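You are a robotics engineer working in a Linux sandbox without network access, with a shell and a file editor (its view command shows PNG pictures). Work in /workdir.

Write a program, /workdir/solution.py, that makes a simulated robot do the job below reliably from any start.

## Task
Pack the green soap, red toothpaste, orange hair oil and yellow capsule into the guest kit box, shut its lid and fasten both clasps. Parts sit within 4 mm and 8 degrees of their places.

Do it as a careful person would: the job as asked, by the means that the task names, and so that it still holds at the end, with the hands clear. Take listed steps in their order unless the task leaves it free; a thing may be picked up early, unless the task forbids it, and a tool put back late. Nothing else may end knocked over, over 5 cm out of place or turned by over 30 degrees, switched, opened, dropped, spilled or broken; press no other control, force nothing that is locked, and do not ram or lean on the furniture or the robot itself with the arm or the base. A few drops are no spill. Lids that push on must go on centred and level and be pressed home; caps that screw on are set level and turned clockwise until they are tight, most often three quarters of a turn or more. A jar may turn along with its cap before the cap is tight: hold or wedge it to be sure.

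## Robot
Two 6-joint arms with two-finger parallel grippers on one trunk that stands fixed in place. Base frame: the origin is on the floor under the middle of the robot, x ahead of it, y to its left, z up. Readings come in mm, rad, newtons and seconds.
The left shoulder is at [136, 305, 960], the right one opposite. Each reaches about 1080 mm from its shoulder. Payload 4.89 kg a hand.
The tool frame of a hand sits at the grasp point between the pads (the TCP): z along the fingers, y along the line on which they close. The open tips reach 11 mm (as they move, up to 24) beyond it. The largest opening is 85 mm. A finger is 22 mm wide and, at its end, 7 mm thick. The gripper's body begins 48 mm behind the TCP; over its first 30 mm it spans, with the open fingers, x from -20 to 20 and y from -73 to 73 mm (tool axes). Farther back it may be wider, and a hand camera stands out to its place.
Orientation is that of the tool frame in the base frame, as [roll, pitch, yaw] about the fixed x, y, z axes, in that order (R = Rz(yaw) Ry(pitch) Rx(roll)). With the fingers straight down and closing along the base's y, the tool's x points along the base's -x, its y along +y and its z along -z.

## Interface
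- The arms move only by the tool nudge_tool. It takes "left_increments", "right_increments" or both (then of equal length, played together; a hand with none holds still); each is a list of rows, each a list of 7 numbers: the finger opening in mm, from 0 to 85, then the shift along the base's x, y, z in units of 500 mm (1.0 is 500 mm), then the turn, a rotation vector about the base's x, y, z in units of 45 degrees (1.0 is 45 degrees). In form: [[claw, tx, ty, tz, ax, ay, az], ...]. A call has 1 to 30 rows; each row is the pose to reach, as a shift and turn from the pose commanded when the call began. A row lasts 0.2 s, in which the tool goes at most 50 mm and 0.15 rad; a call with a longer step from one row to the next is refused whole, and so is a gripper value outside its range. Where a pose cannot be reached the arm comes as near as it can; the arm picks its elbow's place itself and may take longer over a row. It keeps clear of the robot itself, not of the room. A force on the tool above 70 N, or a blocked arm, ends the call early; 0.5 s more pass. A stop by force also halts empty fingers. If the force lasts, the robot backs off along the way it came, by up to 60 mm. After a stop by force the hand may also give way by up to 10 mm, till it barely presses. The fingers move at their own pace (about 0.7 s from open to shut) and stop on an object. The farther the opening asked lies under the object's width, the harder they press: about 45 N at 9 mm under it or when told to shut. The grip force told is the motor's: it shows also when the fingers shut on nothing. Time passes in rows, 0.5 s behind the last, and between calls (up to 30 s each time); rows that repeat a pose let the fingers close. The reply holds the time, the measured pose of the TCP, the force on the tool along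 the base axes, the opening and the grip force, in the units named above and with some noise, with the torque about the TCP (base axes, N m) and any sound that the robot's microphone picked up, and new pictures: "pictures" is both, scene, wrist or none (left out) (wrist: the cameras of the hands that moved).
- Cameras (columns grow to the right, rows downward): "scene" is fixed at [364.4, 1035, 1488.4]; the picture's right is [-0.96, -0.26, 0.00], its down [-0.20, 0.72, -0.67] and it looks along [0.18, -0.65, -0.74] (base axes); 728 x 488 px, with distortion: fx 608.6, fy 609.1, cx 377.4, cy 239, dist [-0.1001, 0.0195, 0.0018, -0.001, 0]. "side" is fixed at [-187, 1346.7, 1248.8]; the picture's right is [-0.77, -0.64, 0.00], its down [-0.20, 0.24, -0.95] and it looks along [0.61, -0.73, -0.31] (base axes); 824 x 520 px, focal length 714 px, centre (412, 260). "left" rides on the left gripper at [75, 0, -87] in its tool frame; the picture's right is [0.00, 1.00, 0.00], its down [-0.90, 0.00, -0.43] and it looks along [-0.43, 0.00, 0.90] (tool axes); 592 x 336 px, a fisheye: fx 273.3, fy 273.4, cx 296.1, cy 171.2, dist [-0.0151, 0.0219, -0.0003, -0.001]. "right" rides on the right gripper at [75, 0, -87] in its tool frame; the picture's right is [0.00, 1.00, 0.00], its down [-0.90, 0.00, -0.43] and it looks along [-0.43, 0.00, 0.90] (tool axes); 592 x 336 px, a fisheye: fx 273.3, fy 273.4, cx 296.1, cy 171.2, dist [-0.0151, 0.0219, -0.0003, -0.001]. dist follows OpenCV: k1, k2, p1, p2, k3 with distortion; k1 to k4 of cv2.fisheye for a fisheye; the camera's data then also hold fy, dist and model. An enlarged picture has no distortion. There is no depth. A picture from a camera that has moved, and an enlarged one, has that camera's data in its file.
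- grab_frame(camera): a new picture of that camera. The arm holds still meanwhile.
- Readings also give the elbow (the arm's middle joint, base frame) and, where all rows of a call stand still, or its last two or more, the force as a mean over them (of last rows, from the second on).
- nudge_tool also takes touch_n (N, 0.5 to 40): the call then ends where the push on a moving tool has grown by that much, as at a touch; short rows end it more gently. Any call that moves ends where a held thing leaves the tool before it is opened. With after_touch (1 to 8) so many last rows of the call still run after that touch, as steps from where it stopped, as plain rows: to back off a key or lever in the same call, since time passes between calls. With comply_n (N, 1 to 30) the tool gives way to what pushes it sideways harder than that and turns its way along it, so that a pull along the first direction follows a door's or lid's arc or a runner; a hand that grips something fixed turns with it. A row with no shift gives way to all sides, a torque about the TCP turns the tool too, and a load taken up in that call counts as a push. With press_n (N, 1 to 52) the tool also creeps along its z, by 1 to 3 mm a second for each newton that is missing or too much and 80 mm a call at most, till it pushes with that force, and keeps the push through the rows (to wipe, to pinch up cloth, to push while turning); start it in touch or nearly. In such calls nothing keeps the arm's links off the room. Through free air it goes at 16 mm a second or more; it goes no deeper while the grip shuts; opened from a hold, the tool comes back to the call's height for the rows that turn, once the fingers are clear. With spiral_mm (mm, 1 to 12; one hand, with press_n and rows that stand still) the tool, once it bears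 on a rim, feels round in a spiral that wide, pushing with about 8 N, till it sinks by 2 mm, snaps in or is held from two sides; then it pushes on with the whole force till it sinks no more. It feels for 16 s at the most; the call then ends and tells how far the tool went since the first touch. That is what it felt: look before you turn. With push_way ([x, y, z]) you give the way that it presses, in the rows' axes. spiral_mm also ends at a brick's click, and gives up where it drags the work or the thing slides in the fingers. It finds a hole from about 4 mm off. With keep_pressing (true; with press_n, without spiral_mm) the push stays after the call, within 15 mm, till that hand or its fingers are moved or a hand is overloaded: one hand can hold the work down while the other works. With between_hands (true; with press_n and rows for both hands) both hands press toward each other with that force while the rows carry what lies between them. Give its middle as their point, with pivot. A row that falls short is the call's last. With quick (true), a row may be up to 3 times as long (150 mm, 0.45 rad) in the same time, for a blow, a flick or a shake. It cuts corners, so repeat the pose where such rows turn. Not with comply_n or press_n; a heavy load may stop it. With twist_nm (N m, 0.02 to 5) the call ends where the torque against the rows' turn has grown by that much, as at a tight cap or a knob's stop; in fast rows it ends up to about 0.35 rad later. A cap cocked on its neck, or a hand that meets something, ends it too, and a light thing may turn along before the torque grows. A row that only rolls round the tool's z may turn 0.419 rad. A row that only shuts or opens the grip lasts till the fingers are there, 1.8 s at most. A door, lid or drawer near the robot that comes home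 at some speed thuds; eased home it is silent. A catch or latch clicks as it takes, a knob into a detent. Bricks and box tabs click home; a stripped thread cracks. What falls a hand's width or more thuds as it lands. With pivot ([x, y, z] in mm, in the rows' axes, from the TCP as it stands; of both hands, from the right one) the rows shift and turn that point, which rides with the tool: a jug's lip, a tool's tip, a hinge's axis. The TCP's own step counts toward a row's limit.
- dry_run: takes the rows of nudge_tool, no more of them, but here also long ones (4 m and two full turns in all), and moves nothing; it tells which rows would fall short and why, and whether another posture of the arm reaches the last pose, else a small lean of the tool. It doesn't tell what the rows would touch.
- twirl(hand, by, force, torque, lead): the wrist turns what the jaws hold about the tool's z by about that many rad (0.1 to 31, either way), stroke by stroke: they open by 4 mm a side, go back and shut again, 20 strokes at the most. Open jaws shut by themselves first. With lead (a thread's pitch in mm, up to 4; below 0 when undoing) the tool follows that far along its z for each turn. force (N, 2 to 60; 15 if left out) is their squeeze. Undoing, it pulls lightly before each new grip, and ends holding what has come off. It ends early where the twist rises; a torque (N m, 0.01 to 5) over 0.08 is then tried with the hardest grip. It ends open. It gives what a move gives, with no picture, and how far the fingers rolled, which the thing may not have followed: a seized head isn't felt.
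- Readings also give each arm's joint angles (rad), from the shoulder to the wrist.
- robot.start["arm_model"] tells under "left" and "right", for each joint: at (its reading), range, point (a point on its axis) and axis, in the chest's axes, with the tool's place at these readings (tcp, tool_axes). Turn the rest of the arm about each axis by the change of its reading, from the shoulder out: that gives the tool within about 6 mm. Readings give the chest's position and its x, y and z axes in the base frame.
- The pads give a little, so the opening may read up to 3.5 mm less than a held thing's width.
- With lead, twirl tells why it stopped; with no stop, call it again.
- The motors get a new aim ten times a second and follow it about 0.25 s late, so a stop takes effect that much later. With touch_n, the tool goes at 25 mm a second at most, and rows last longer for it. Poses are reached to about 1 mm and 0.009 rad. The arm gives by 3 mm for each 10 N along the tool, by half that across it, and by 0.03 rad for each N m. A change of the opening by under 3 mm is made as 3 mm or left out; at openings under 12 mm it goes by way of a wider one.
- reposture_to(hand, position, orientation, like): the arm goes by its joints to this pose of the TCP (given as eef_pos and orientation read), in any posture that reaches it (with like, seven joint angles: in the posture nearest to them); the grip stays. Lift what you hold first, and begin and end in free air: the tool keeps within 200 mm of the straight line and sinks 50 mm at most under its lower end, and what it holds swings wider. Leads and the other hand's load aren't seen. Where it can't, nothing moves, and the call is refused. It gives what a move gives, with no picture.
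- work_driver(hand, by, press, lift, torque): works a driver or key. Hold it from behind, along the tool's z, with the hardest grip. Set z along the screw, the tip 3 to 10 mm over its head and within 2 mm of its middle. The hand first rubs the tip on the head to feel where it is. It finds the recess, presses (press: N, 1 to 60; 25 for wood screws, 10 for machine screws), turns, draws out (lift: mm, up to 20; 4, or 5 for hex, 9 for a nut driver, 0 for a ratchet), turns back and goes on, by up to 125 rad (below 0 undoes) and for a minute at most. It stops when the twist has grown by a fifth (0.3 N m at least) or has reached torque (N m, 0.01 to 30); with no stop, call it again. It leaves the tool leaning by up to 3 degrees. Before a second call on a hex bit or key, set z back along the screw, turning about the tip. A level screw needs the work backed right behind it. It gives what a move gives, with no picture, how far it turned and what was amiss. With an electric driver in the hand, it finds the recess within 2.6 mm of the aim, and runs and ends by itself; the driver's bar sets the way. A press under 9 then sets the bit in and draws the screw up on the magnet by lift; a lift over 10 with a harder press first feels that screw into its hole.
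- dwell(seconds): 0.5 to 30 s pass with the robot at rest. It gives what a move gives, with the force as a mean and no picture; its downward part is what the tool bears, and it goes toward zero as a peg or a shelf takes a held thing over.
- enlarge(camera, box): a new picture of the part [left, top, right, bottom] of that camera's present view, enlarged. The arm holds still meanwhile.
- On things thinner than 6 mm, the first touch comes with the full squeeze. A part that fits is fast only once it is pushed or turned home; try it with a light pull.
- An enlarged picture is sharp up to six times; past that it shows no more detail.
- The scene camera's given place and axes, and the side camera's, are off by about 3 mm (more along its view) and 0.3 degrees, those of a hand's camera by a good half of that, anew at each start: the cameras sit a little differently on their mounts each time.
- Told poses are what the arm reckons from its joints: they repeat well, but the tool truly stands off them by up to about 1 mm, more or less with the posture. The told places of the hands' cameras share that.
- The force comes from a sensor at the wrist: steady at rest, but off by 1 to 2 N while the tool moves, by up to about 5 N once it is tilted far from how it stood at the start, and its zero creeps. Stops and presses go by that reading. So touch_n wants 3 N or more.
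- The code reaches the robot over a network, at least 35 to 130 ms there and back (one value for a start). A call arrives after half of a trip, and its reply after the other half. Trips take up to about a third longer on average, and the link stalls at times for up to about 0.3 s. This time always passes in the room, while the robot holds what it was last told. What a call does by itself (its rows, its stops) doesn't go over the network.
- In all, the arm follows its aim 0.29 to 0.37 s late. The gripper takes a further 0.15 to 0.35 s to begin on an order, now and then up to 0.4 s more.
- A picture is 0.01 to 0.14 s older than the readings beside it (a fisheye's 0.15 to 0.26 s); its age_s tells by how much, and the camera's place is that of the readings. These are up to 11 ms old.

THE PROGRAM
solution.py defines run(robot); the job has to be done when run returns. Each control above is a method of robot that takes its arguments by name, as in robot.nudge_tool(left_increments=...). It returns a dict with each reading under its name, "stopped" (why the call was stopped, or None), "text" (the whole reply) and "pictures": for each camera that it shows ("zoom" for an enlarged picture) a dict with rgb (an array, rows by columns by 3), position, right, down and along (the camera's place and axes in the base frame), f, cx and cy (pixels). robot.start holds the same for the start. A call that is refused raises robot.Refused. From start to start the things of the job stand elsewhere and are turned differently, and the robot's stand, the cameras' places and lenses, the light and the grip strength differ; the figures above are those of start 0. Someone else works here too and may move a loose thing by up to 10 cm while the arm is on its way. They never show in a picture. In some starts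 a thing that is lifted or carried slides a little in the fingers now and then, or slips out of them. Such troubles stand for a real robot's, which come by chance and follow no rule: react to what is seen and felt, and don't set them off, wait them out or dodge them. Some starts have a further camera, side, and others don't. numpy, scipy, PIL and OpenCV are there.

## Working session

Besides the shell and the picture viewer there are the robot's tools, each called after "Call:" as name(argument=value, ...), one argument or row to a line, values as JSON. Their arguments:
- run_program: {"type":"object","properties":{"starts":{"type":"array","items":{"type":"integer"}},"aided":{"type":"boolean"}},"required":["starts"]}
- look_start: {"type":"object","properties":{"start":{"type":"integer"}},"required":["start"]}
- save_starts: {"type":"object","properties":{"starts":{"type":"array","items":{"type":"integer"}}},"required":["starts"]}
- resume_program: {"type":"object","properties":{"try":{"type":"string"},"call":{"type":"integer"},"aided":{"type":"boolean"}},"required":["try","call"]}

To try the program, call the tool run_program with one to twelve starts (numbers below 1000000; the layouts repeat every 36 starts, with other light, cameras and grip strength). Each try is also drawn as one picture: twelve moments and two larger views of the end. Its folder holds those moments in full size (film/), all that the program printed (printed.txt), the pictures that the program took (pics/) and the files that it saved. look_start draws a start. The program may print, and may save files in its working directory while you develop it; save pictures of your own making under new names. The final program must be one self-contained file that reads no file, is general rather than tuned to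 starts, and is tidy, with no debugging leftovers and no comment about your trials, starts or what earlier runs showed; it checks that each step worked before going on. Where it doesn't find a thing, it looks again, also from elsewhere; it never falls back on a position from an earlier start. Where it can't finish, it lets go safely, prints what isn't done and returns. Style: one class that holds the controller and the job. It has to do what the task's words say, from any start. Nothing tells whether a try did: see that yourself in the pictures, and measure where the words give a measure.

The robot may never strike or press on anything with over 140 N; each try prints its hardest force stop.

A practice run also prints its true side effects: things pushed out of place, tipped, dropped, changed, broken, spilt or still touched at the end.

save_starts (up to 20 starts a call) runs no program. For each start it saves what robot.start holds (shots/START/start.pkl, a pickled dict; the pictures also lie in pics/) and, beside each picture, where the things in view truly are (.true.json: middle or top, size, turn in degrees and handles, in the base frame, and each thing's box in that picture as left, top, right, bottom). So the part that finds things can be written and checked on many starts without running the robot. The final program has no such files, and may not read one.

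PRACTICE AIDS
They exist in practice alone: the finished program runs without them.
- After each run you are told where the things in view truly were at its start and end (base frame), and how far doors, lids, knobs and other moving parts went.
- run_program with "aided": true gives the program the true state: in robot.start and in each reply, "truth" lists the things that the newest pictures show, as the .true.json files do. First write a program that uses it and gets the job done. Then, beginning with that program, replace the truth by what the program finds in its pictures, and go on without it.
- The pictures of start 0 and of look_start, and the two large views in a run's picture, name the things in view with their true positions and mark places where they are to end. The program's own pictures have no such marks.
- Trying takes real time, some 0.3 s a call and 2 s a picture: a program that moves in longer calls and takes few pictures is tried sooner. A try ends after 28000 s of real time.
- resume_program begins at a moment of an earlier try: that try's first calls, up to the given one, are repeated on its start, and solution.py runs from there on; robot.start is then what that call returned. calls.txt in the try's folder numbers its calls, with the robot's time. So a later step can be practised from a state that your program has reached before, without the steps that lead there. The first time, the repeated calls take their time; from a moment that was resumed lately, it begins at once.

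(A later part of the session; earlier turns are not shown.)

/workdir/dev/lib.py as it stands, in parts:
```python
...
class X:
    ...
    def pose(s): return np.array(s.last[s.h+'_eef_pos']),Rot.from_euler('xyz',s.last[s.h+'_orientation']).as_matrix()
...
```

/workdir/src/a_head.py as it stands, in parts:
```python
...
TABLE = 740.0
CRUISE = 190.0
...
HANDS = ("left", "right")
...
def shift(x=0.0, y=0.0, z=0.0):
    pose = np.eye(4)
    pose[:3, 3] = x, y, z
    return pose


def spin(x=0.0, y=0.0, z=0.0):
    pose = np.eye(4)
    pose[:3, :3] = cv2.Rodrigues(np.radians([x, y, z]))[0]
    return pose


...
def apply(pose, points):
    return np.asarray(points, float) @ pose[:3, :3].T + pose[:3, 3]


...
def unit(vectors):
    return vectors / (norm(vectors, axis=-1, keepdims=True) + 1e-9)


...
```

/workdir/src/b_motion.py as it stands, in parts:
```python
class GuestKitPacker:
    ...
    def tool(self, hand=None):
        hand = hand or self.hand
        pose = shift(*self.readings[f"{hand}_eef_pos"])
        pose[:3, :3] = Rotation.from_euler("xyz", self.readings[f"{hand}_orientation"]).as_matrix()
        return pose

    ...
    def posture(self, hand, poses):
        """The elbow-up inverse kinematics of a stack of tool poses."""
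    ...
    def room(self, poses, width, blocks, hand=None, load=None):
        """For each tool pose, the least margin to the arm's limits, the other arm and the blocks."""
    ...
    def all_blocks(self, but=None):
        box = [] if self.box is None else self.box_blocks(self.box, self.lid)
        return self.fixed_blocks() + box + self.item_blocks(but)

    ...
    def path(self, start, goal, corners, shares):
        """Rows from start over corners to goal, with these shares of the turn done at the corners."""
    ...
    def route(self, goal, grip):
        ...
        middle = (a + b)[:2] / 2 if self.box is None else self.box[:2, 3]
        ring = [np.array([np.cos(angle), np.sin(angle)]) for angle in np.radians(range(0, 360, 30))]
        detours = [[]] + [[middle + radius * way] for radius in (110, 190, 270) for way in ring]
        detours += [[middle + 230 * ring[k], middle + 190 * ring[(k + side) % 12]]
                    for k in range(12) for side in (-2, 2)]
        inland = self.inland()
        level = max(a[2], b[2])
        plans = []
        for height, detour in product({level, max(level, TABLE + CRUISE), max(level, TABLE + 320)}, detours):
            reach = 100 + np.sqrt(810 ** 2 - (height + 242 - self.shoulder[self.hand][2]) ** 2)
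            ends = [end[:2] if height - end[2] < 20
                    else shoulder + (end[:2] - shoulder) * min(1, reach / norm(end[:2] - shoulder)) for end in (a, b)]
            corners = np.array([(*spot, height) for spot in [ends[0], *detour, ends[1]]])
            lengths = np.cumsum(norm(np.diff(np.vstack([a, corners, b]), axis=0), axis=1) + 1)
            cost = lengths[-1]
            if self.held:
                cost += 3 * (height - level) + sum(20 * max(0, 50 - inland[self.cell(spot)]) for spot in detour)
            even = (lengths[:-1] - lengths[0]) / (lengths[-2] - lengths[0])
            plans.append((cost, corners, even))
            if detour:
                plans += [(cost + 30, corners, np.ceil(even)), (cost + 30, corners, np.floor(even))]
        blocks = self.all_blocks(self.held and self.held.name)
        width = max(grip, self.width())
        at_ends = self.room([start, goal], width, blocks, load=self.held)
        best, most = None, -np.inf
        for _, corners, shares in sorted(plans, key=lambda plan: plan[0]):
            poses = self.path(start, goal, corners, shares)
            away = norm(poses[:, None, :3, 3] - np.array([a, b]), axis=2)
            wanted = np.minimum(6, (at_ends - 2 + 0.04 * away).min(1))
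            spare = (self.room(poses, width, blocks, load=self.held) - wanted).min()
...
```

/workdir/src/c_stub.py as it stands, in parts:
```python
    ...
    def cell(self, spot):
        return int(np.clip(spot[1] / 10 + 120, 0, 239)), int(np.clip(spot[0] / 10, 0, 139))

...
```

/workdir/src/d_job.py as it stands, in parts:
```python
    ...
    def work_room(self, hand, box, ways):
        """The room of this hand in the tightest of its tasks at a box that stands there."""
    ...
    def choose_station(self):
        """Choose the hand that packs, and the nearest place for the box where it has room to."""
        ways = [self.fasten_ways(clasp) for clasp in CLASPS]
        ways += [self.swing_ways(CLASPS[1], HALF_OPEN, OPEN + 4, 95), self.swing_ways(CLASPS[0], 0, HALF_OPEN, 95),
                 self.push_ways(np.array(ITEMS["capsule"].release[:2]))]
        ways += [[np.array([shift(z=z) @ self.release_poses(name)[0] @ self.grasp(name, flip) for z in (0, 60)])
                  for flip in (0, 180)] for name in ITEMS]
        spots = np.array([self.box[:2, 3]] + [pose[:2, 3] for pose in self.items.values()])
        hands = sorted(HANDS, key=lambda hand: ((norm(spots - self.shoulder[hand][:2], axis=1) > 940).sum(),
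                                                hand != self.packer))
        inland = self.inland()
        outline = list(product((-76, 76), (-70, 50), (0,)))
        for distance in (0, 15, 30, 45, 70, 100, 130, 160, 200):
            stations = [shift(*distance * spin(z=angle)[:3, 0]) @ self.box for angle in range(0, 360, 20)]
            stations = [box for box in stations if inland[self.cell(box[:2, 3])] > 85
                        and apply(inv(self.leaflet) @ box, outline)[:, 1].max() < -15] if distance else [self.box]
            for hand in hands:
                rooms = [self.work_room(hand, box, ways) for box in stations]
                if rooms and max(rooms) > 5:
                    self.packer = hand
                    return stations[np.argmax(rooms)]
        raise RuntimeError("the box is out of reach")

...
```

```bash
            below = self.tool() @ self.held.pose
            self.items[name] = on_table(*below[:2, 3], yaw_of(below))
            if self.width() > ITEMS[name].jaws[1] + 1:
                try:
                    self.rise(max(1, TABLE + CARRY - below[2, 3]))
                    return self.put_aside(self.box)
                except RuntimeError:
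                    below = self.tool() @ self.held.pose
                    self.follow([shift(z=TABLE - below[2, 3]) @ self.tool()], step=5, touch_n=4)
            self.held = None
        self.jaws(min(85, self.width() + 8))
        self.follow([shift(z=np.clip(TABLE + CRUISE - self.tool()[2, 3], 0, 60)) @ self.tool()], step=15)

    def attempt(self, stage, tries):
        """Carry out a stage; after a mishap let go, look again and take it up from what is seen."""
        for count in range(tries):
            try:
                if count and stage != self.survey:
                    self.review()
                return stage()
            except (RuntimeError, self.robot.Refused) as trouble:
                print(f"{stage.__name__}: {trouble}")
                self.let_go()
        raise RuntimeError(f"{stage.__name__} failed {tries} times")

    def run(self):
        try:
            for self.hand in reversed(HANDS):
                self.park()
            for stage, tries in ((self.survey, 2), (self.prepare, 6), (self.open_lid, 4), (self.fill, 10),
                                 (self.shut_lid, 4), (self.fasten_clasps, 5), (self.restore_box, 2)):
                self.attempt(stage, tries)
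        except (RuntimeError, self.robot.Refused) as trouble:
            print(f"Stopped: {trouble}.")
        try:
            self.park()
        except (RuntimeError, self.robot.Refused) as trouble:
            print(f"The hand stays over the table: {trouble}.")
        print("Not done: " + ", ".join(self.undone) + "." if self.undone else "The guest kit is packed and fastened.")


def run(robot):
    GuestKitPacker(robot).run()
E
cat > src/c_stub.py <<'E'
    # Seeing (stub on truth)
    def camera_pose(self, picture):
        pose = shift(*picture["position"])
        pose[:3, :3] = np.transpose([picture["right"], picture["down"], picture["along"]])
        return pose

    def cell(self, spot):
        return int(np.clip(spot[1] / 10 + 120, 0, 239)), int(np.clip(spot[0] / 10, 0, 139))

    def inland(self):
        return 10 * ndimage.distance_transform_edt(self.table_map)

    def shot(self, camera, points=None, tag=''):
        lens = self.cameras[camera]
        size = np.array(lens["rgb"].shape[1::-1])
        low, high = np.zeros(2), size
        if points is not None:
            pose = self.tool(camera) @ self.mount[camera] if camera in HANDS else self.camera_pose(lens)
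            local = apply(inv(pose), points)
            angle = np.arctan2(norm(local[:, :2], axis=1), local[:, 2])
            radius = np.minimum(angle, 0.9) if camera in HANDS else np.tan(np.minimum(angle, 1.2))
            pixels = unit(local[:, :2]) * radius[:, None] * lens["f"] + (lens["cx"], lens["cy"])
            low = np.clip(pixels.min(0), 0, size - 60)
            high = np.clip(pixels.max(0), low + 60, size)
        r = self.robot.enlarge(camera=camera, box=[int(v) for v in (*low, *high)])
        self.T.update({t['name']: t for t in r.get('truth') or []})
        import pickle
        self.count += 1
        p = dict(r['pictures']['zoom']); p['rgb'] = cv2.imencode('.png', p['rgb'])[1]
        pickle.dump(dict(tag=tag, camera=camera, pic=p, truth=dict(self.T), seen=[t['name'] for t in r.get('truth') or []], held=self.held and (self.held.name, self.held.pose), box=(low, high),
                         readings={k: v for k, v in self.readings.items() if k not in ('pictures', 'truth')}), open(f'v{self.count:03d}.pkl', 'wb'))
        T = self.T
        for k, n in zip(ITEMS, ('yellow coffee capsule', 'green wrapped soap', 'red toothpaste carton', 'orange hair oil bottle')):
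            if n in T: self.items[k] = shift(z=max(0, T[n]['foot_top_z'][0] - TABLE)) @ on_table(*T[n]['centre'][:2], T[n]['yaw'] * (k != 'capsule'))
        if 'guest kit box' in T: self.box = on_table(*T['guest kit box']['centre'][:2], T['guest kit box']['yaw']) @ shift(y=1.5)
        if 'guest box lid' in T: self.lid = T['guest box lid']['now']
        log('  pic', self.count, tag, 'box', self.box[:2, 3].round(), round(yaw_of(self.box)), T['guest kit box'].get('tilt'), 'lid', self.lid, [T.get(c, {}).get('now') for c in ('right clasp', 'left clasp')],
            {k: (self.error(k)[0].round(1).tolist(), round(self.error(k)[1])) if self.in_box(k) else self.items[k][:2, 3].tolist() for k in self.items})

    def survey(self):
        self.T = {t['name']: t for t in self.robot.start['truth']}; self.count = 0
        self.shot('scene', tag='scene')
        if 'side' in self.cameras: self.shot('side', tag='side')
        self.shot('left', tag='park'); self.shot('right', tag='park')
        t = self.T.get('leaflet') or dict(centre=[810, 470], yaw=-90)
        self.leaflet = on_table(*t['centre'][:2], t['yaw']) @ shift(y=-96.5)
        y, x = np.mgrid[:240, :140]
        l = apply(inv(self.leaflet), np.stack([x * 10 + 5, y * 10 - 1195, x * 0], -1))
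        self.table_map = (l[..., 1] > -380) & (l[..., 1] < 200) & (l[..., 0] < 300) & (l[..., 0] > -800)

    def set_box(self, box): self.box = box

    def box_points(self, m=12):
        c = np.array(list(product((-76 - m, 76 + m), (-70 - m, 48 + m), (0, 42))))
        return apply(self.box, np.vstack([c * (1, .75, 1), apply(lid_pose(self.lid), c[c[:, 2] > 0])]))

    def see_item(self, name):
        l, b, h = ITEMS[name].size
        self.shot(self.hand, apply(self.items[name], list(product((-l / 2 - 30, l / 2 + 30), (-b / 2 - 30, b / 2 + 30), (0, h)))), 'item ' + name); return True

    def see_box(self):
        self.shot(self.hand, self.box_points(), 'box'); return True

    def see_held(self): pass

    def look_at(self, spot, heading=None, height=CRUISE, grip=None):
        if heading is None: heading = yaw_of(self.tool() @ DOWN)
        side = np.cross(unit((spot - self.shoulder[self.hand]) * (1, 1, 0)), (0, 0, 1))
        poses = [shift(*spot[:2], TABLE) @ spin(*side * lean) @ spin(z=heading + turn) @ shift(20, 0, height) @ DOWN
                 for turn in (0, 30, -30, 60, -60, 90, -90, 135, -135, 180) for lean in (0, 8, -8, 16, 25)]
        rooms = self.room(poses, 85, self.all_blocks(), load=self.held)
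        self.travel(poses[np.argmax(np.minimum(rooms, 10))], grip)

    def inspect_box(self):
        now = yaw_of(self.tool() @ DOWN)
        self.look_at(self.box[:3, 3], now, grip=None if self.held else 85)
        self.shot(self.hand, self.box_points(25), 'inspect')

    def calibrate(self):
        if self.hand in self.mount_error: return
        self.mount_error[self.hand] = 1
        az = self.posture(self.hand, np.array([self.box @ DOWN])).azimuth[0]
        for turn, height in ((0, 230), (90, 130), (-90, 160)):
            self.look_at(self.box[:3, 3], az + turn, height, 85); self.shot(self.hand, self.box_points(25), 'calib')

    def inspect_clasps(self):
        self.look_at(apply(self.box, (0, -50, 0)), None, 130, 85)
        self.shot(self.hand, apply(self.box, list(product((-80, 80), (-75, 0), (0, 42)))), 'clasps')
        self.folds = {42.: self.T['right clasp']['now'], -42.: self.T['left clasp']['now']}

    def review(self):
        self.inspect_box(); self.shot('scene', tag='scene2')

E
cat > dev/tail_truth.py <<'E'


import time as _t
np.set_printoptions(precision=1, suppress=True, linewidth=200)
_f = []
def log(*a):
    if not _f: _f.append(open('log.txt', 'w', buffering=1))
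    print(*a, file=_f[0])
def _wrap(name):
    fn = getattr(GuestKitPacker, name)
    def w(self, *a, **k):
        if name not in ('follow',): log(name, [x for x in a if isinstance(x, (str, float, int))], self.hand, 't', self.readings['time'])
        try: r = fn(self, *a, **k)
        except RuntimeError as e: log('  !!', name, e); raise
        if name == 'choose_station': log('  station', self.packer, (r - self.box)[:2, 3])
        if name == 'follow':
            x = [l[:90] for l in self.readings['text'].split('\n') if l.startswith(('heard', 'stopped'))]
            e = between(self.tool(), a[0][-1])
            F = np.array(self.readings[self.hand + '_ft_force'])
            if x or norm(e[0]) > 1.5 or norm(F) > 6: log('    ', self.readings['time'], 'err', e[0], 'F', F, 'w', self.width(), x)
        return r
    w.__name__ = name
    setattr(GuestKitPacker, name, w)
for _n in 'follow choose_station relocate slide_box swing pack adjust fasten let_go put_aside'.split(): _wrap(_n)
E
cat src/a_head.py src/b_motion.py src/c_stub.py src/d_job.py dev/tail_truth.py > solution.py
cat > dev/fake.py <<'E'
# kinematic fake robot: checks the planner on all layouts
import sys,pickle,time,numpy as np
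sys.path[:0]=['/workdir','/workdir/dev']
import solution as S
from list import truth
from scipy.spatial.transform import Rotation as R
S.log=lambda *a:None
class Rob:
    class Refused(Exception): pass
    def __init__(s,k):
        s.start=pickle.load(open(f'/workdir/shots/{k}/start.pkl','rb')); s.start['truth']=list(truth(k).values()); s.r={k:v for k,v in s.start.items() if k!='pictures'}; s.t=0; s.n=0
    def nudge_tool(s,**k):
        h='left' if 'left_increments' in k else 'right'; rows=np.array(k[h+'_increments']); row=rows[-1]
        d=np.diff(np.vstack([np.zeros(7),rows]),axis=0); assert np.linalg.norm(d[:,1:4],axis=1).max()*500<=50
        s.r[h+'_eef_pos']=np.array(s.r[h+'_eef_pos'])+row[1:4]*500
        s.r[h+'_orientation']=(R.from_rotvec(row[4:]*np.pi/4)*R.from_euler('xyz',s.r[h+'_orientation'])).as_euler('xyz')
        s.r[h+'_width']={7:12.9,11:12.9,38:40.9,40:44.8,18:20.7,24:27.2}.get(row[0],row[0]); s.r['text']='click'
        s.r['stopped']='touch' if k.get('touch_n') and np.linalg.norm(d[-1,1:4])*500<1.1 else None
        s.t+=.2*len(rows)+.5; s.n+=1
        return s.r
class P(S.GuestKitPacker):
    def shot(s,camera,points=None,tag=''):
        s.count+=1
        if tag=='scene':
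            T=s.T
            for k,n in zip(S.ITEMS,('yellow coffee capsule','green wrapped soap','red toothpaste carton','orange hair oil bottle')): s.items[k]=S.on_table(*T[n]['centre'][:2],T[n]['yaw'])
            s.box=S.on_table(*T['guest kit box']['centre'][:2],T['guest kit box']['yaw'])@S.shift(y=1.5)
        if s.in_box('toothpaste'): s.items['toothpaste'][2,3]=743.5
    def inspect_clasps(s): pass
    def relocate(s,n,st):
        a=s.items[n][:2,3]; super().relocate(n,st); s.ev.append(f'rel {n}/{s.hand[0]} {np.linalg.norm(s.items[n][:2,3]-a):.0f}')
    def slide_box(s,st):
        d=(st-s.box)[:2,3]
        if np.linalg.norm(d)>4: s.ev.append(f'slide {d.round()}')
        super().slide_box(st)
    def route(s,g,grip):
        t=time.time(); r=super().route(g,grip)
        if s.held and r[:,2,3].max()>850: s.ev.append('HIGH '+s.held.name)
        if time.time()-t>.6: s.ev.append(f'slow route {time.time()-t:.1f}')
        return r
for k in map(int,sys.argv[1:]) if sys.argv[1:] else range(36):
    r=Rob(k); p=P(r); p.ev=[]; t=time.time()
    import io,contextlib
    o=io.StringIO()
    with contextlib.redirect_stdout(o): p.run()
    print(k,p.packer,p.ev,f'{r.t:.0f}s {r.n} calls {p.count} pics cpu {time.time()-t:.1f}',o.getvalue().replace('The guest kit is packed and fastened.','').strip()[:200])
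E
python3 dev/fake.py
```

```text
0 left ['rel toothpaste/l 50', 'HIGH soap', 'HIGH toothpaste'] 211s 110 calls 32 pics cpu 1.6 
1 left ['rel hair oil/l 125', 'slide [-11.  10.]', 'HIGH capsule', 'HIGH hair oil'] 236s 118 calls 33 pics cpu 2.8 The hand stays over the table: there is no clear way for the hand.
2 left [] 201s 102 calls 31 pics cpu 0.8 
3 left [] 205s 103 calls 31 pics cpu 1.1 
4 left [] 208s 103 calls 31 pics cpu 0.7 
5 left ['rel soap/l 90', 'rel toothpaste/l 25'] 241s 122 calls 33 pics cpu 2.1 
6 right ['rel capsule/r 257', 'rel soap/r 56', 'rel hair oil/r 56', 'slide [160.   0.]', 'slide [-160.    0.]'] 276s 141 calls 36 pics cpu 2.9 
7 right ['rel capsule/r 25', 'rel hair oil/r 50'] 260s 124 calls 33 pics cpu 2.1 
8 left ['slide [-23.  19.]', 'slide [ 23. -19.]'] 220s 113 calls 33 pics cpu 2.0 
9 left [] 215s 104 calls 31 pics cpu 0.9 
10 left ['rel soap/l 35'] 229s 112 calls 32 pics cpu 1.7 
11 right ['slide [ 5. 30.]', 'slide [ -5. -30.]'] 235s 116 calls 33 pics cpu 1.2 
12 left ['rel soap/l 50', 'rel toothpaste/l 106', 'slow route 0.9', 'slow route 0.7'] 237s 120 calls 33 pics cpu 3.6 
13 left ['rel soap/l 50', 'HIGH soap'] 217s 110 calls 32 pics cpu 1.9 
14 left ['rel hair oil/l 106', 'HIGH soap', 'HIGH toothpaste'] 227s 111 calls 32 pics cpu 2.0 
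15 right ['rel soap/l 276', 'rel hair oil/r 79', 'slide [-23.  19.]', 'slide [ 23. -19.]'] 284s 135 calls 35 pics cpu 3.3 
16 left ['rel capsule/l 35'] 228s 112 calls 32 pics cpu 1.4 
17 right ['rel soap/l 224', 'rel toothpaste/l 283', 'rel hair oil/r 237', 'slide [-8. 13.]'] 278s 139 calls 35 pics cpu 2.9 
18 right [] 206s 102 calls 31 pics cpu 0.8 
19 left ['rel capsule/l 25'] 235s 112 calls 32 pics cpu 1.6 
20 left ['slide [-3. 15.]'] 208s 107 calls 32 pics cpu 1.4 
21 left ['rel capsule/l 35', 'rel toothpaste/l 90', 'HIGH capsule'] 238s 118 calls 33 pics cpu 2.8 The hand stays over the table: there is no clear way for the hand.
22 left ['rel soap/l 215'] 237s 112 calls 32 pics cpu 1.9 
23 left ['rel toothpaste/l 56', 'HIGH soap'] 227s 110 calls 32 pics cpu 1.5 
24 left ['rel soap/l 50', 'rel hair oil/l 177'] 237s 120 calls 33 pics cpu 2.1 
25 left [] 206s 101 calls 31 pics cpu 1.4 
26 left [] 210s 103 calls 31 pics cpu 1.0 
27 left ['rel capsule/l 90', 'HIGH soap', 'HIGH toothpaste', 'HIGH hair oil'] 240s 114 calls 32 pics cpu 2.7 
28 left ['rel soap/l 0'] 223s 112 calls 32 pics cpu 2.0 The hand stays over the table: there is no clear way for the hand.
29 left ['rel hair oil/l 25'] 229s 112 calls 32 pics cpu 2.4 The hand stays over the table: there is no clear way for the hand.
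30 left ['rel soap/l 71'] 219s 111 calls 32 pics cpu 2.1 
31 right ['rel capsule/r 25', 'slide [ 3. 15.]'] 240s 119 calls 33 pics cpu 1.7 
32 right ['rel toothpaste/r 56', 'rel hair oil/r 25', 'slide [-11.  10.]'] 265s 127 calls 34 pics cpu 2.2 
33 left [] 209s 103 calls 31 pics cpu 0.9 
34 left [] 206s 101 calls 31 pics cpu 1.0 
35 left ['rel capsule/l 56', 'HIGH soap'] 230s 111 calls 32 pics cpu 1.8 
```

```bash
cd /workdir && python3 - <<'E'
import re
s=open('src/d_job.py').read()
a=s.index("        hands = sorted(HANDS, key=lambda hand: ((norm(spots"); b=s.index('        raise RuntimeError("the box is out of reach")')
s=s[:a]+'''        drawback = {hand: 60 * (norm(spots - self.shoulder[hand][:2], axis=1) > 940).sum() + 40 * (hand != self.packer)
                    for hand in HANDS}
        inland = self.inland()
        outline = list(product((-76, 76), (-70, 50), (0,)))
        for hand, distance in sorted(product(HANDS, (0, 15, 30, 45, 70, 100, 130, 160, 200)),
                                     key=lambda option: drawback[option[0]] + option[1]):
            stations = [shift(*distance * spin(z=angle)[:3, 0]) @ self.box for angle in range(0, 360, 20)]
            stations = [box for box in stations if inland[self.cell(box[:2, 3])] > 85
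                        and apply(inv(self.leaflet) @ box, outline)[:, 1].max() < -15] if distance else [self.box]
            rooms = [self.work_room(hand, box, ways) for box in stations]
            if rooms and max(rooms) > (7 if distance else 3):
                self.packer = hand
                return stations[np.argmax(rooms)]
'''+s[b:]
open('src/d_job.py','w').write(s)
E
cat src/a_head.py src/b_motion.py src/c_stub.py src/d_job.py dev/tail_truth.py > solution.py
cat > /tmp/t.py <<'E'
import sys; sys.argv=['x','28']
exec(open('/workdir/dev/fake.py').read())
rest=S.shift(380,430,1110)@S.DOWN
po=p.path(p.tool(),rest,[p.tool()[:3,3]*(1,1,0)+(0,0,1110)],[0])
a=p.posture('left',po); print(a.roll,a.span); print(p.room(po,85,p.all_blocks()))
E
python3 /tmp/t.py; python3 dev/fake.py 15 17 32
```

```text
28 left ['rel soap/l 0'] 223s 112 calls 32 pics cpu 1.9 The hand stays over the table: there is no clear way for the hand.
[ 69.6  69.6  69.6  69.6  69.6  69.6  69.6  64.1  58.3  52.3  46.   39.4  32.2  24.6  16.3   7.2  -2.9 -14.1 -26.6] [729.9 740.2 752.4 766.4 782.1 799.4 818.2 777.1 737.  697.9 660.  623.6 588.8 556.1 525.6 497.9 473.4 452.5 435.7]
[ 66.9  71.8  59.6  45.6  29.9  12.6  -6.2  34.9  75.  114.1 152.  188.4 223.2 255.9 286.4 314.1 313.4 292.5 275.7]
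15 left ['rel soap/l 50', 'rel hair oil/l 75', 'slide [-34.  29.]', 'slide [ 34. -29.]'] 262s 132 calls 35 pics cpu 2.3 
17 left ['rel soap/l 103', 'slide [-35.  61.]', 'slide [ 35. -61.]'] 249s 124 calls 34 pics cpu 1.6 
32 left ['rel hair oil/l 56', 'slide [-23.  19.]', 'slow route 0.7', 'slide [ 23. -19.]'] 261s 124 calls 34 pics cpu 2.0 
```

```bash
cd /workdir && python3 - <<'E'
s=open('src/b_motion.py').read()
a=s.index("        for height, detour in product({level"); b=s.index("        blocks = self.all_blocks(self.held and")
s=s[:a]+'''        for height in {level, max(level, TABLE + CRUISE), max(level, TABLE + 320)}:
            raised = np.array([shift(z=height - pose[2, 3]) @ pose for pose in (start, goal)])
            excess = self.posture(self.hand, raised).span - 805
            drawn_in = np.clip(1.4 * excess, 0, height - np.array([a[2], b[2]]))
            ends = raised[:, :2, 3] + drawn_in[:, None] * unit(shoulder - raised[:, :2, 3])
            for detour in detours:
                corners = np.array([(*spot, height) for spot in [ends[0], *detour, ends[1]]])
                lengths = np.cumsum(norm(np.diff(np.vstack([a, corners, b]), axis=0), axis=1) + 1)
                cost = lengths[-1]
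                if self.held:
                    cost += 3 * (height - level) + sum(10 * max(0, 40 - inland[self.cell(spot)]) for spot in detour)
                even = (lengths[:-1] - lengths[0]) / (lengths[-2] - lengths[0])
                plans.append((cost, corners, even))
                if detour:
                    plans += [(cost + 30, corners, np.ceil(even)), (cost + 30, corners, np.floor(even))]
'''+s[b:]
open('src/b_motion.py','w').write(s)
E
cat src/a_head.py src/b_motion.py src/c_stub.py src/d_job.py dev/tail_truth.py > solution.py; python3 dev/fake.py 1 21 28 29
```

```text
1 left ['rel hair oil/l 125', 'slide [-11.  10.]', 'HIGH capsule'] 239s 119 calls 33 pics cpu 2.0 
21 left ['rel capsule/l 35', 'rel toothpaste/l 90'] 245s 119 calls 33 pics cpu 2.1 
28 left ['rel soap/l 0'] 228s 113 calls 32 pics cpu 1.4 
29 left ['rel hair oil/l 25'] 234s 113 calls 32 pics cpu 1.6 
```

Call:
run_program(
  starts=[42,37,47,48],
  aided=true,
)

```text
start 42: the program ran to its end; ended at 419 s after 224 calls; force stops 0; side effects: none; picture: runs/014_start42/film.png
truly, at the start (base frame, mm): guest kit box middle [342.0, -441.0, 756.0], turned -69.0 degrees; red toothpaste carton middle [771.0, -541.0, 749.0], turned -34.0 degrees; green wrapped soap middle [580.0, -508.0, 748.0], turned 116.0 degrees; yellow coffee capsule middle [482.0, -380.0, 753.0], turned -34.0 degrees; orange hair oil bottle middle [452.0, -551.0, 748.0], turned 78.0 degrees; leaflet middle [554.0, -771.0, 873.0], turned 179.0 degrees; guest box lid middle [344.0, -440.0, 780.0], turned to -0.0 degrees (shut 0.0, open 170.0); right clasp middle [304.0, -500.0, 780.0], turned to 95.0 degrees (shut 0.0, open 95.0); left clasp middle [274.0, -422.0, 780.0], turned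 to 95.0 degrees (shut 0.0, open 95.0)
truly, at the end (base frame, mm): guest kit box middle [339.0, -442.0, 756.0], turned -69.0 degrees; red toothpaste carton middle [308.0, -445.0, 753.0], turned -68.0 degrees; green wrapped soap middle [335.0, -416.0, 752.0], turned 111.0 degrees; yellow coffee capsule middle [373.0, -477.0, 757.0], turned -55.0 degrees; orange hair oil bottle middle [331.0, -426.0, 768.0], turned -69.0 degrees; guest box lid middle [341.0, -441.0, 780.0], turned to -0.0 degrees (shut 0.0, open 170.0); right clasp middle [310.0, -499.0, 766.0], turned to -0.0 degrees (shut 0.0, open 95.0); left clasp middle [279.0, -420.0, 766.0], turned to -0.0 degrees (shut 0.0, open 95.0); ink pad middle [550.0, 580.0, 748.0], turned -90.0 degrees; packing slip pad middle [360.0, 650.0, 744.0], turned -94.0 degrees
truly, parts that move: guest box lid turns from 0 (shut) to 170 (open) degrees: -0 at the start, -0 to 125.2 on the way, -0 at the end; right clasp turns from 0 (shut) to 95 (open) degrees: 95 at the start, -0 to 95 on the way, -0 at the end; left clasp turns from 0 (shut) to 95 (open) degrees: 95 at the start, -0 to 95 on the way, -0 at the end
fill: the hand met something on its way down
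fill: the hand met something on its way down
The guest kit is packed and fastened.

start 37: the program ran to its end; ended at 309 s after 171 calls; force stops 0; side effects: none; picture: runs/014_start37/film.png
truly, at the start (base frame, mm): guest kit box middle [724.0, 34.0, 756.0], turned 106.0 degrees; red toothpaste carton middle [745.0, 191.0, 749.0], turned 160.0 degrees; green wrapped soap middle [795.0, 287.0, 748.0], turned 24.0 degrees; yellow coffee capsule middle [598.0, -132.0, 753.0], turned 72.0 degrees; orange hair oil bottle middle [603.0, -17.0, 748.0], turned -61.0 degrees; guest box lid middle [723.0, 34.0, 780.0], turned to -0.0 degrees (shut 0.0, open 170.0); leaflet middle [931.0, -85.0, 873.0], turned -138.0 degrees
truly, at the end (base frame, mm): guest kit box middle [716.0, 46.0, 756.0], turned 106.0 degrees; red toothpaste carton middle [746.0, 47.0, 753.0], turned 106.0 degrees; green wrapped soap middle [717.0, 20.0, 752.0], turned -74.0 degrees; yellow coffee capsule middle [685.0, 85.0, 757.0], turned 41.0 degrees; orange hair oil bottle middle [723.0, 30.0, 768.0], turned 105.0 degrees
truly, parts that move: guest box lid turns from 0 (shut) to 170 (open) degrees: -0 at the start, -0 to 124.8 on the way, -0 at the end; left clasp turns from 0 (shut) to 95 (open) degrees: 95 at the start, -0 to 95 on the way, -0 at the end; right clasp turns from 0 (shut) to 95 (open) degrees: 95 at the start, -0 to 95 on the way, -0 at the end
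fasten_clasps: a clasp is still open
The guest kit is packed and fastened.

start 47: the program ran to its end; ended at 287 s after 150 calls; force stops 0; side effects: none; picture: runs/014_start47/film.png
truly, at the start (base frame, mm): guest kit box middle [620.0, -600.0, 756.0], turned -179.0 degrees; red toothpaste carton middle [608.0, -413.0, 749.0], turned 55.0 degrees; green wrapped soap middle [771.0, -402.0, 748.0], turned -17.0 degrees; yellow coffee capsule middle [358.0, -410.0, 753.0], turned 120.0 degrees; orange hair oil bottle middle [372.0, -595.0, 748.0], turned 15.0 degrees; leaflet middle [583.0, -779.0, 873.0], turned 179.0 degrees; guest box lid middle [620.0, -602.0, 780.0], turned to -0.0 degrees (shut 0.0, open 170.0)
truly, at the end (base frame, mm): guest kit box middle [619.0, -601.0, 756.0], turned 180.0 degrees; red toothpaste carton middle [627.0, -571.0, 753.0], turned 0.0 degrees; green wrapped soap middle [645.0, -605.0, 752.0], turned 1.0 degrees; yellow coffee capsule middle [575.0, -619.0, 757.0], turned 166.0 degrees; orange hair oil bottle middle [637.0, -599.0, 768.0], turned -180.0 degrees; right clasp middle [578.0, -552.0, 766.0], turned to -0.0 degrees (shut 0.0, open 95.0); ink pad middle [550.0, 580.0, 748.0], turned -90.0 degrees; packing slip pad middle [360.0, 650.0, 744.0], turned -94.0 degrees; guest box lid middle [619.0, -602.0, 780.0], turned to -0.0 degrees (shut 0.0, open 170.0)
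truly, parts that move: guest box lid turns from 0 (shut) to 170 (open) degrees: -0 at the start, -0 to 124.9 on the way, -0 at the end; left clasp turns from 0 (shut) to 95 (open) degrees: 95 at the start, -0 to 95 on the way, -0 at the end; right clasp turns from 0 (shut) to 95 (open) degrees: 95 at the start, -0 to 95 on the way, -0 at the end
The guest kit is packed and fastened.

start 48: the program ran to its end; ended at 304 s after 155 calls; force stops 0; side effects: none; picture: runs/014_start48/film.png
truly, at the start (base frame, mm): guest kit box middle [696.0, 88.0, 756.0], turned -88.0 degrees; red toothpaste carton middle [821.0, 23.0, 749.0], turned -153.0 degrees; green wrapped soap middle [949.0, 141.0, 748.0], turned -110.0 degrees; yellow coffee capsule middle [482.0, -24.0, 753.0], turned -6.0 degrees; orange hair oil bottle middle [593.0, -195.0, 748.0], turned 155.0 degrees; guest box lid middle [698.0, 88.0, 780.0], turned to -0.0 degrees (shut 0.0, open 170.0); leaflet middle [876.0, -155.0, 873.0], turned -135.0 degrees
truly, at the end (base frame, mm): guest kit box middle [698.0, 87.0, 756.0], turned -88.0 degrees; red toothpaste carton middle [667.0, 94.0, 753.0], turned -88.0 degrees; green wrapped soap middle [702.0, 112.0, 752.0], turned -88.0 degrees; yellow coffee capsule middle [718.0, 42.0, 757.0], turned -51.0 degrees; orange hair oil bottle middle [695.0, 104.0, 768.0], turned -88.0 degrees
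truly, parts that move: guest box lid turns from 0 (shut) to 170 (open) degrees: -0 at the start, -0 to 124 on the way, -0 at the end; right clasp turns from 0 (shut) to 95 (open) degrees: 95 at the start, -0 to 95 on the way, -0 at the end; left clasp turns from 0 (shut) to 95 (open) degrees: 95 at the start, -0 to 95 on the way, -0 at the end
The guest kit is packed and fastened.
```

```bash
cd /workdir; cat runs/014_start42/log.txt | cut -c1-260
```

```text
  pic 1 scene box [ 343. -440.] -69 0 lid -0.0 [95.0, 95.0] {'capsule': [482.0, -380.0], 'soap': [580.0, -508.0], 'toothpaste': [771.0, -541.0], 'hair oil': [452.0, -551.0]}
  pic 2 side box [ 343. -440.] -69 0 lid -0.0 [95.0, 95.0] {'capsule': [482.0, -380.0], 'soap': [580.0, -508.0], 'toothpaste': [771.0, -541.0], 'hair oil': [452.0, -551.0]}
  pic 3 park box [ 343. -440.] -69 0 lid -0.0 [95.0, 95.0] {'capsule': [482.0, -380.0], 'soap': [580.0, -508.0], 'toothpaste': [771.0, -541.0], 'hair oil': [452.0, -551.0]}
  pic 4 park box [ 343. -440.] -69 0 lid -0.0 [95.0, 95.0] {'capsule': [482.0, -380.0], 'soap': [580.0, -508.0], 'toothpaste': [771.0, -541.0], 'hair oil': [452.0, -551.0]}
choose_station [] left t 6.0
  station right [160.   0.]
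  pic 5 calib box [ 343. -440.] -69 0 lid -0.0 [95.0, 95.0] {'capsule': [482.0, -380.0], 'soap': [580.0, -508.0], 'toothpaste': [771.0, -541.0], 'hair oil': [452.0, -551.0]}
  pic 6 calib box [ 343. -440.] -69 0 lid -0.0 [95.0, 95.0] {'capsule': [482.0, -380.0], 'soap': [580.0, -508.0], 'toothpaste': [771.0, -541.0], 'hair oil': [452.0, -551.0]}
  pic 7 calib box [ 343. -440.] -69 0 lid -0.0 [95.0, 95.0] {'capsule': [482.0, -380.0], 'soap': [580.0, -508.0], 'toothpaste': [771.0, -541.0], 'hair oil': [452.0, -551.0]}
choose_station [] right t 22.2
  station right [160.   0.]
relocate ['capsule'] right t 22.2
  pic 8 item capsule box [ 343. -440.] -69 0 lid -0.0 [95.0, 95.0] {'capsule': [482.0, -380.0], 'soap': [580.0, -508.0], 'toothpaste': [771.0, -541.0], 'hair oil': [452.0, -551.0]}
put_aside [] right t 35.0
     41.7 err [-0.4 -0.1  0.1] F [ 0.2 -0.5  0.9] w 39.6 ['stopped in row 9 (right hand): the force on the tool changed by as much as was asked; the ']
relocate ['soap'] right t 45.2
  pic 9 item soap box [ 343. -440.] -69 0 lid -0.0 [95.0, 95.0] {'capsule': [508.0, -604.0], 'soap': [580.0, -508.0], 'toothpaste': [771.0, -541.0], 'hair oil': [452.0, -551.0]}
put_aside [] right t 57.2
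relocate ['hair oil'] right t 65.5
  pic 10 item hair oil box [ 343. -440.] -69 0 lid -0.0 [95.0, 95.0] {'capsule': [508.0, -604.0], 'soap': [606.0, -558.0], 'toothpaste': [771.0, -541.0], 'hair oil': [452.0, -551.0]}
put_aside [] right t 74.8
slide_box [] right t 84.8
     91.3 err [ 0.2 -0.2 -4.9] F [ 0.2 -0.2  0.7] w 70.8 ['stopped in row 9 (right hand): the force on the tool changed by as much as was asked; the ']
     96.4 err [ 0.1  0.  -1.7] F [-2.  -0.1  3.6] w 70.8 []
     97.8 err [0.1 0.  1.6] F [ 0.3 -0.2 -0.3] w 70.4 []
  pic 11 inspect box [ 503. -439.] -69 0 lid -0.0 [95.0, 95.0] {'capsule': [508.0, -604.0], 'soap': [606.0, -558.0], 'toothpaste': [771.0, -541.0], 'hair oil': [402.0, -601.0]}
swing [42.0, 65.0] right t 99.8
  pic 12 box box [ 503. -439.] -69 0 lid -0.0 [95.0, 95.0] {'capsule': [508.0, -604.0], 'soap': [606.0, -558.0], 'toothpaste': [771.0, -541.0], 'hair oil': [402.0, -601.0]}
  pic 13 inspect box [ 503. -439.] -69 0 lid 65.6 [39.3, 95.0] {'capsule': [508.0, -604.0], 'soap': [606.0, -558.0], 'toothpaste': [771.0, -541.0], 'hair oil': [402.0, -601.0]}
swing [-42.0, 124.0] right t 116.8
  pic 14 box box [ 503. -439.] -69 0 lid 65.6 [39.3, 95.0] {'capsule': [508.0, -604.0], 'soap': [606.0, -558.0], 'toothpaste': [771.0, -541.0], 'hair oil': [402.0, -601.0]}
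  pic 15 inspect box [ 502. -439.] -69 0 lid 125.0 [39.3, 91.7] {'capsule': [508.0, -604.0], 'soap': [606.0, -558.0], 'toothpaste': [771.0, -541.0], 'hair oil': [402.0, -601.0]}
pack ['capsule'] right t 133.4
  pic 16 item capsule box [ 502. -439.] -69 0 lid 125.0 [39.3, 91.7] {'capsule': [508.0, -604.0], 'soap': [606.0, -558.0], 'toothpaste': [771.0, -541.0], 'hair oil': [402.0, -601.0]}
  pic 17 box box [ 502. -439.] -69 0 lid 125.0 [39.3, 91.7] {'capsule': ([-12.9, -12.7, 38.5], 0), 'soap': [606.0, -558.0], 'toothpaste': [771.0, -541.0], 'hair oil': [402.0, -601.0]}
     150.0 err [-0.4  0.6 -0.9] F [0.5 0.2 0.6] w 39.6 ['stopped in row 8 (right hand): the force on the tool changed by as much as was asked; the ']
  pic 18 inspect box [ 502. -439.] -69 0 lid 125.0 [39.3, 91.7] {'capsule': ([-12.5, -11.7, 0.5], 0), 'soap': [606.0, -558.0], 'toothpaste': [771.0, -541.0], 'hair oil': [402.0, -601.0]}
adjust ['capsule'] right t 155.5
  pic 19 box box [ 502. -439.] -69 0 lid 125.0 [39.3, 91.7] {'capsule': ([-12.5, -11.7, 0.5], 0), 'soap': [606.0, -558.0], 'toothpaste': [771.0, -541.0], 'hair oil': [402.0, -601.0]}
  pic 20 inspect box [ 502. -439.] -69 0 lid 125.0 [39.3, 91.7] {'capsule': ([-0.6, -0.2, 0.5], 0), 'soap': [606.0, -558.0], 'toothpaste': [771.0, -541.0], 'hair oil': [402.0, -601.0]}
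pack ['soap'] right t 169.1
  pic 21 item soap box [ 502. -439.] -69 0 lid 125.0 [39.3, 91.7] {'capsule': ([-0.6, -0.2, 0.5], 0), 'soap': [606.0, -558.0], 'toothpaste': [771.0, -541.0], 'hair oil': [402.0, -601.0]}
  pic 22 box box [ 502. -439.] -69 0 lid 125.0 [39.3, 91.7] {'capsule': ([-0.6, -0.2, 0.5], 0), 'soap': ([-0.1, 1.1, 38.5], 0), 'toothpaste': [771.0, -541.0], 'hair oil': [402.0, -601.0]}
  pic 23 inspect box [ 502. -439.] -69 0 lid 125.1 [39.3, 91.7] {'capsule': ([-0.2, 0.7, 0.5], 0), 'soap': ([-0.7, 2.4, 0.5], 0), 'toothpaste': [771.0, -541.0], 'hair oil': [402.0, -601.0]}
adjust ['soap'] right t 194.2
     209.4 err [-0.1  0.4 -4.6] F [ 0.1 -0.2  0.4] w 36.3 ['stopped in row 9 (right hand): the force on the tool changed by as much as was asked; the ']
     211.4 err [-0.4 -1.  -1.7] F [0.8 0.1 2.3] w 36.3 []
     212.8 err [0.4 0.5 1.6] F [ 0.3 -0.5 -0.2] w 36.3 []
  pic 24 inspect box [ 502. -439.] -69 0 lid 125.1 [39.3, 91.7] {'capsule': ([-0.2, 0.7, 0.5], 0), 'soap': ([-0.5, 0.2, 0.5], 0), 'toothpaste': [771.0, -541.0], 'hair oil': [402.0, -601.0]}
pack ['toothpaste'] right t 214.7
  pic 25 item toothpaste box [ 502. -439.] -69 0 lid 125.1 [39.3, 91.7] {'capsule': ([-0.2, 0.7, 0.5], 0), 'soap': ([-0.5, 0.2, 0.5], 0), 'toothpaste': [771.0, -541.0], 'hair oil': [402.0, -601.0]}
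  pic 26 box box [ 502. -439.] -69 0 lid 125.1 [39.3, 91.7] {'capsule': ([-0.2, 0.7, 0.5], 0), 'soap': ([-0.5, 0.2, 0.5], 0), 'toothpaste': ([0.0, 0.8, 38.5], 1), 'hair oil': [402.0, -601.0]}
  pic 27 inspect box [ 502. -439.] -69 0 lid 125.1 [39.3, 91.7] {'capsule': ([-0.2, 0.7, 0.5], 0), 'soap': ([-0.5, 0.2, 0.5], 0), 'toothpaste': ([0.0, 0.8, 0.5], 0), 'hair oil': [402.0, -601.0]}
pack ['hair oil'] right t 240.7
  pic 28 item hair oil box [ 502. -439.] -69 0 lid 125.1 [39.3, 91.7] {'capsule': ([-0.2, 0.7, 0.5], 0), 'soap': ([-0.5, 0.2, 0.5], 0), 'toothpaste': ([0.0, 0.8, 0.5], 0), 'hair oil': [402.0, -601.0]}
  pic 29 box box [ 502. -439.] -69 0 lid 125.1 [39.3, 91.7] {'capsule': ([-0.2, 0.7, 0.5], 0), 'soap': ([-0.5, 0.2, 0.5], 0), 'toothpaste': ([0.0, 0.8, 0.5], 0), 'hair oil': ([-1.2, 1.1, 22.5], 0)}
     260.1 err [ -0.    0.2 -10.5] F [-0.5 -0.2 -0.6] w 27.1 ['stopped in row 5 (right hand): the force on the tool changed by as much as was asked; the ']
  !! pack the hand met something on its way down
let_go [] right t 260.1
put_aside [] right t 261.0
  pic 30 inspect box [ 502. -439.] -69 0 lid 125.1 [39.3, 91.7] {'capsule': ([-0.2, 0.7, 0.5], 0), 'soap': ([-0.5, 0.2, 0.5], 0), 'toothpaste': ([-0.9, 1.2, 0.5], 0), 'hair oil': [367.0, -449.0]}
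  pic 31 scene2 box [ 502. -439.] -69 0 lid 125.1 [39.3, 91.7] {'capsule': ([-0.2, 0.7, 0.5], 0), 'soap': ([-0.5, 0.2, 0.5], 0), 'toothpaste': ([-0.9, 1.2, 0.5], 0), 'hair oil': [367.0, -449.0]}
pack ['hair oil'] right t 272.5
  pic 32 item hair oil box [ 502. -439.] -69 0 lid 125.1 [39.3, 91.7] {'capsule': ([-0.2, 0.7, 0.5], 0), 'soap': ([-0.5, 0.2, 0.5], 0), 'toothpaste': ([-0.9, 1.2, 0.5], 0), 'hair oil': [367.0, -449.0]}
  pic 33 box box [ 502. -439.] -69 0 lid 125.1 [39.3, 91.7] {'capsule': ([-0.2, 0.7, 0.5], 0), 'soap': ([-0.5, 0.2, 0.5], 0), 'toothpaste': ([-0.9, 1.2, 0.5], 0), 'hair oil': ([-0.3, 0.8, 22.5], 0)}
     288.4 err [-0.1  0.  -8.6] F [ 0.2 -0.1 -0.5] w 27.6 ['stopped in row 5 (right hand): the force on the tool changed by as much as was asked; the ']
  !! pack the hand met something on its way down
let_go [] right t 288.4
put_aside [] right t 289.5
     295.1 err [-0.5  0.  -4.8] F [-0.6  0.  -1.9] w 27.1 ['stopped in row 9 (right hand): the force on the tool changed by as much as was asked; the ']
  !! put_aside the hand met something on its way down
     296.3 err [ 0.2  0.  -2. ] F [ 0.   0.5 -0.9] w 27.1 ['stopped in row 1 (right hand): the force on the tool changed by as much as was asked; the ']
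  pic 34 inspect box [ 502. -439.] -69 0 lid 125.1 [39.3, 91.7] {'capsule': ([-0.2, 0.7, 0.5], 0), 'soap': ([-0.5, 0.2, 0.5], 0), 'toothpaste': ([-0.9, 1.2, 0.5], 0), 'hair oil': [368.0, -448.0]}
  pic 35 scene2 box [ 502. -439.] -69 0 lid 125.1 [39.3, 91.7] {'capsule': ([-0.2, 0.7, 0.5], 0), 'soap': ([-0.5, 0.2, 0.5], 0), 'toothpaste': ([-0.9, 1.2, 0.5], 0), 'hair oil': [368.0, -448.0]}
pack ['hair oil'] right t 302.2
  pic 36 item hair oil box [ 502. -439.] -69 0 lid 125.1 [39.3, 91.7] {'capsule': ([-0.2, 0.7, 0.5], 0), 'soap': ([-0.5, 0.2, 0.5], 0), 'toothpaste': ([-0.9, 1.2, 0.5], 0), 'hair oil': [368.0, -448.0]}
  pic 37 box box [ 502. -439.] -69 0 lid 125.1 [39.3, 91.7] {'capsule': ([-0.2, 0.7, 0.5], 0), 'soap': ([-0.5, 0.2, 0.5], 0), 'toothpaste': ([-0.9, 1.2, 0.5], 0), 'hair oil': ([-0.3, 0.8, 21.5], 0)}
  pic 38 inspect box [ 502. -439.] -69 0 lid 125.1 [39.3, 91.7] {'capsule': ([-0.2, 0.7, 0.5], 0), 'soap': ([-0.5, 0.2, 0.5], 0), 'toothpaste': ([-0.9, 1.2, 0.5], 0), 'hair oil': ([-0.3, 0.8, 0.5], 0)}
swing [-42.0, 65.0] right t 323.6
  pic 39 box box [ 502. -439.] -69 0 lid 125.1 [39.3, 91.7] {'capsule': ([-0.2, 0.7, 0.5], 0), 'soap': ([-0.5, 0.2, 0.5], 0), 'toothpaste': ([-0.9, 1.2, 0.5], 0), 'hair oil': ([-0.3, 0.8, 0.5], 0)}
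  pic 40 inspect box [ 502. -439.] -69 0 lid 65.7 [39.3, 91.3] {'capsule': ([-0.2, 0.7, 0.5], 0), 'soap': ([-0.9, -0.8, 0.5], 0), 'toothpaste': ([-0.3, -0.1, 0.5], 0), 'hair oil': ([-0.3, 0.8, 0.5], 0)}
swing [42.0, 0.0] right t 343.5
  pic 41 box box [ 502. -439.] -69 0 lid 65.7 [39.3, 91.3] {'capsule': ([-0.2, 0.7, 0.5], 0), 'soap': ([-0.9, -0.8, 0.5], 0), 'toothpaste': ([-0.3, -0.1, 0.5], 0), 'hair oil': ([-0.3, 0.8, 0.5], 0)}
     355.0 err [-0.3  0.3 -0.2] F [0.5 0.2 0.3] w 12.9 ['heard: thud']
  pic 42 inspect box [ 501. -439.] -69 0 lid -0.0 [95.0, 91.3] {'capsule': ([-0.2, 0.7, 0.5], 0), 'soap': ([-0.5, 0.2, 0.5], 0), 'toothpaste': ([-0.3, -0.1, 0.5], 1), 'hair oil': ([-0.3, 0.8, 0.5], 0)}
fasten [42.0] right t 360.9
  pic 43 box box [ 501. -439.] -69 0 lid -0.0 [95.0, 91.3] {'capsule': ([-0.2, 0.7, 0.5], 0), 'soap': ([-0.5, 0.2, 0.5], 0), 'toothpaste': ([-0.3, -0.1, 0.5], 1), 'hair oil': ([-0.3, 0.8, 0.5], 0)}
     372.2 err [ 0.2  0.4 -5.1] F [ 0.7 -0.3  2.3] w 69.7 ['stopped in row 11 (right hand): the force on the tool changed by as much as was asked; the']
     374.9 err [-0.7 -0.1 -5.3] F [-1.2  0.6 15.6] w 71.3 []
     377.1 err [ 0.4  0.5 -4.5] F [-0.4 -0.9  5. ] w 59.1 ['heard: click', 'stopped in row 4 (right hand): the held thing left the tool; the commanded pose is now the']
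fasten [-42.0] right t 380.1
  pic 44 box box [ 500. -440.] -68 0 lid -0.0 [-0.0, 91.2] {'capsule': ([-0.5, 1.2, 0.5], 0), 'soap': ([-1.3, 1.0, 0.5], -1), 'toothpaste': ([-0.8, 0.0, 0.5], 0), 'hair oil': ([-1.3, 1.5, 0.5], -1)}
     388.5 err [ 0.1 -0.2 -4.3] F [ 0.6 -0.4  1.4] w 70.4 ['stopped in row 11 (right hand): the force on the tool changed by as much as was asked; the']
     391.2 err [ 0.2  0.  -6.1] F [-0.3  0.6 17.6] w 70.4 []
     393.6 err [-0.8 -0.  -4.5] F [-0.9 -1.7  5.4] w 59.1 ['heard: click', 'stopped in row 6 (right hand): the held thing left the tool; the commanded pose is now the']
     394.9 err [-0.3  0.   1.6] F [-0.1  0.2  1.2] w 69.9 []
  pic 45 clasps box [ 500. -440.] -68 0 lid -0.0 [-0.0, -0.0] {'capsule': ([-0.5, 1.2, 0.5], 0), 'soap': ([-0.4, 0.6, 0.5], -1), 'toothpaste': ([-0.8, 0.0, 0.5], 0), 'hair oil': ([-0.3, 1.1, 0.5], -1)}
slide_box [] right t 398.5
     407.4 err [-0.5 -0.3 -5.1] F [ 0.7 -0.6  0.6] w 69.9 ['stopped in row 10 (right hand): the force on the tool changed by as much as was asked; the']
     412.5 err [-0.1  0.  -1.5] F [ 1.6 -0.9  3.5] w 69.9 []
     413.9 err [ 0.3 -0.2  1.6] F [ 0.  -0.5 -0.1] w 69.9 []
  pic 46 inspect box [ 340. -441.] -69 0 lid -0.0 [-0.0, -0.0] {'capsule': ([-0.2, 0.7, 0.5], 0), 'soap': ([-0.5, 0.2, 0.5], 0), 'toothpaste': ([-0.3, -0.1, 0.5], 1), 'hair oil': ([-0.3, 0.8, 0.5], 0)}
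```

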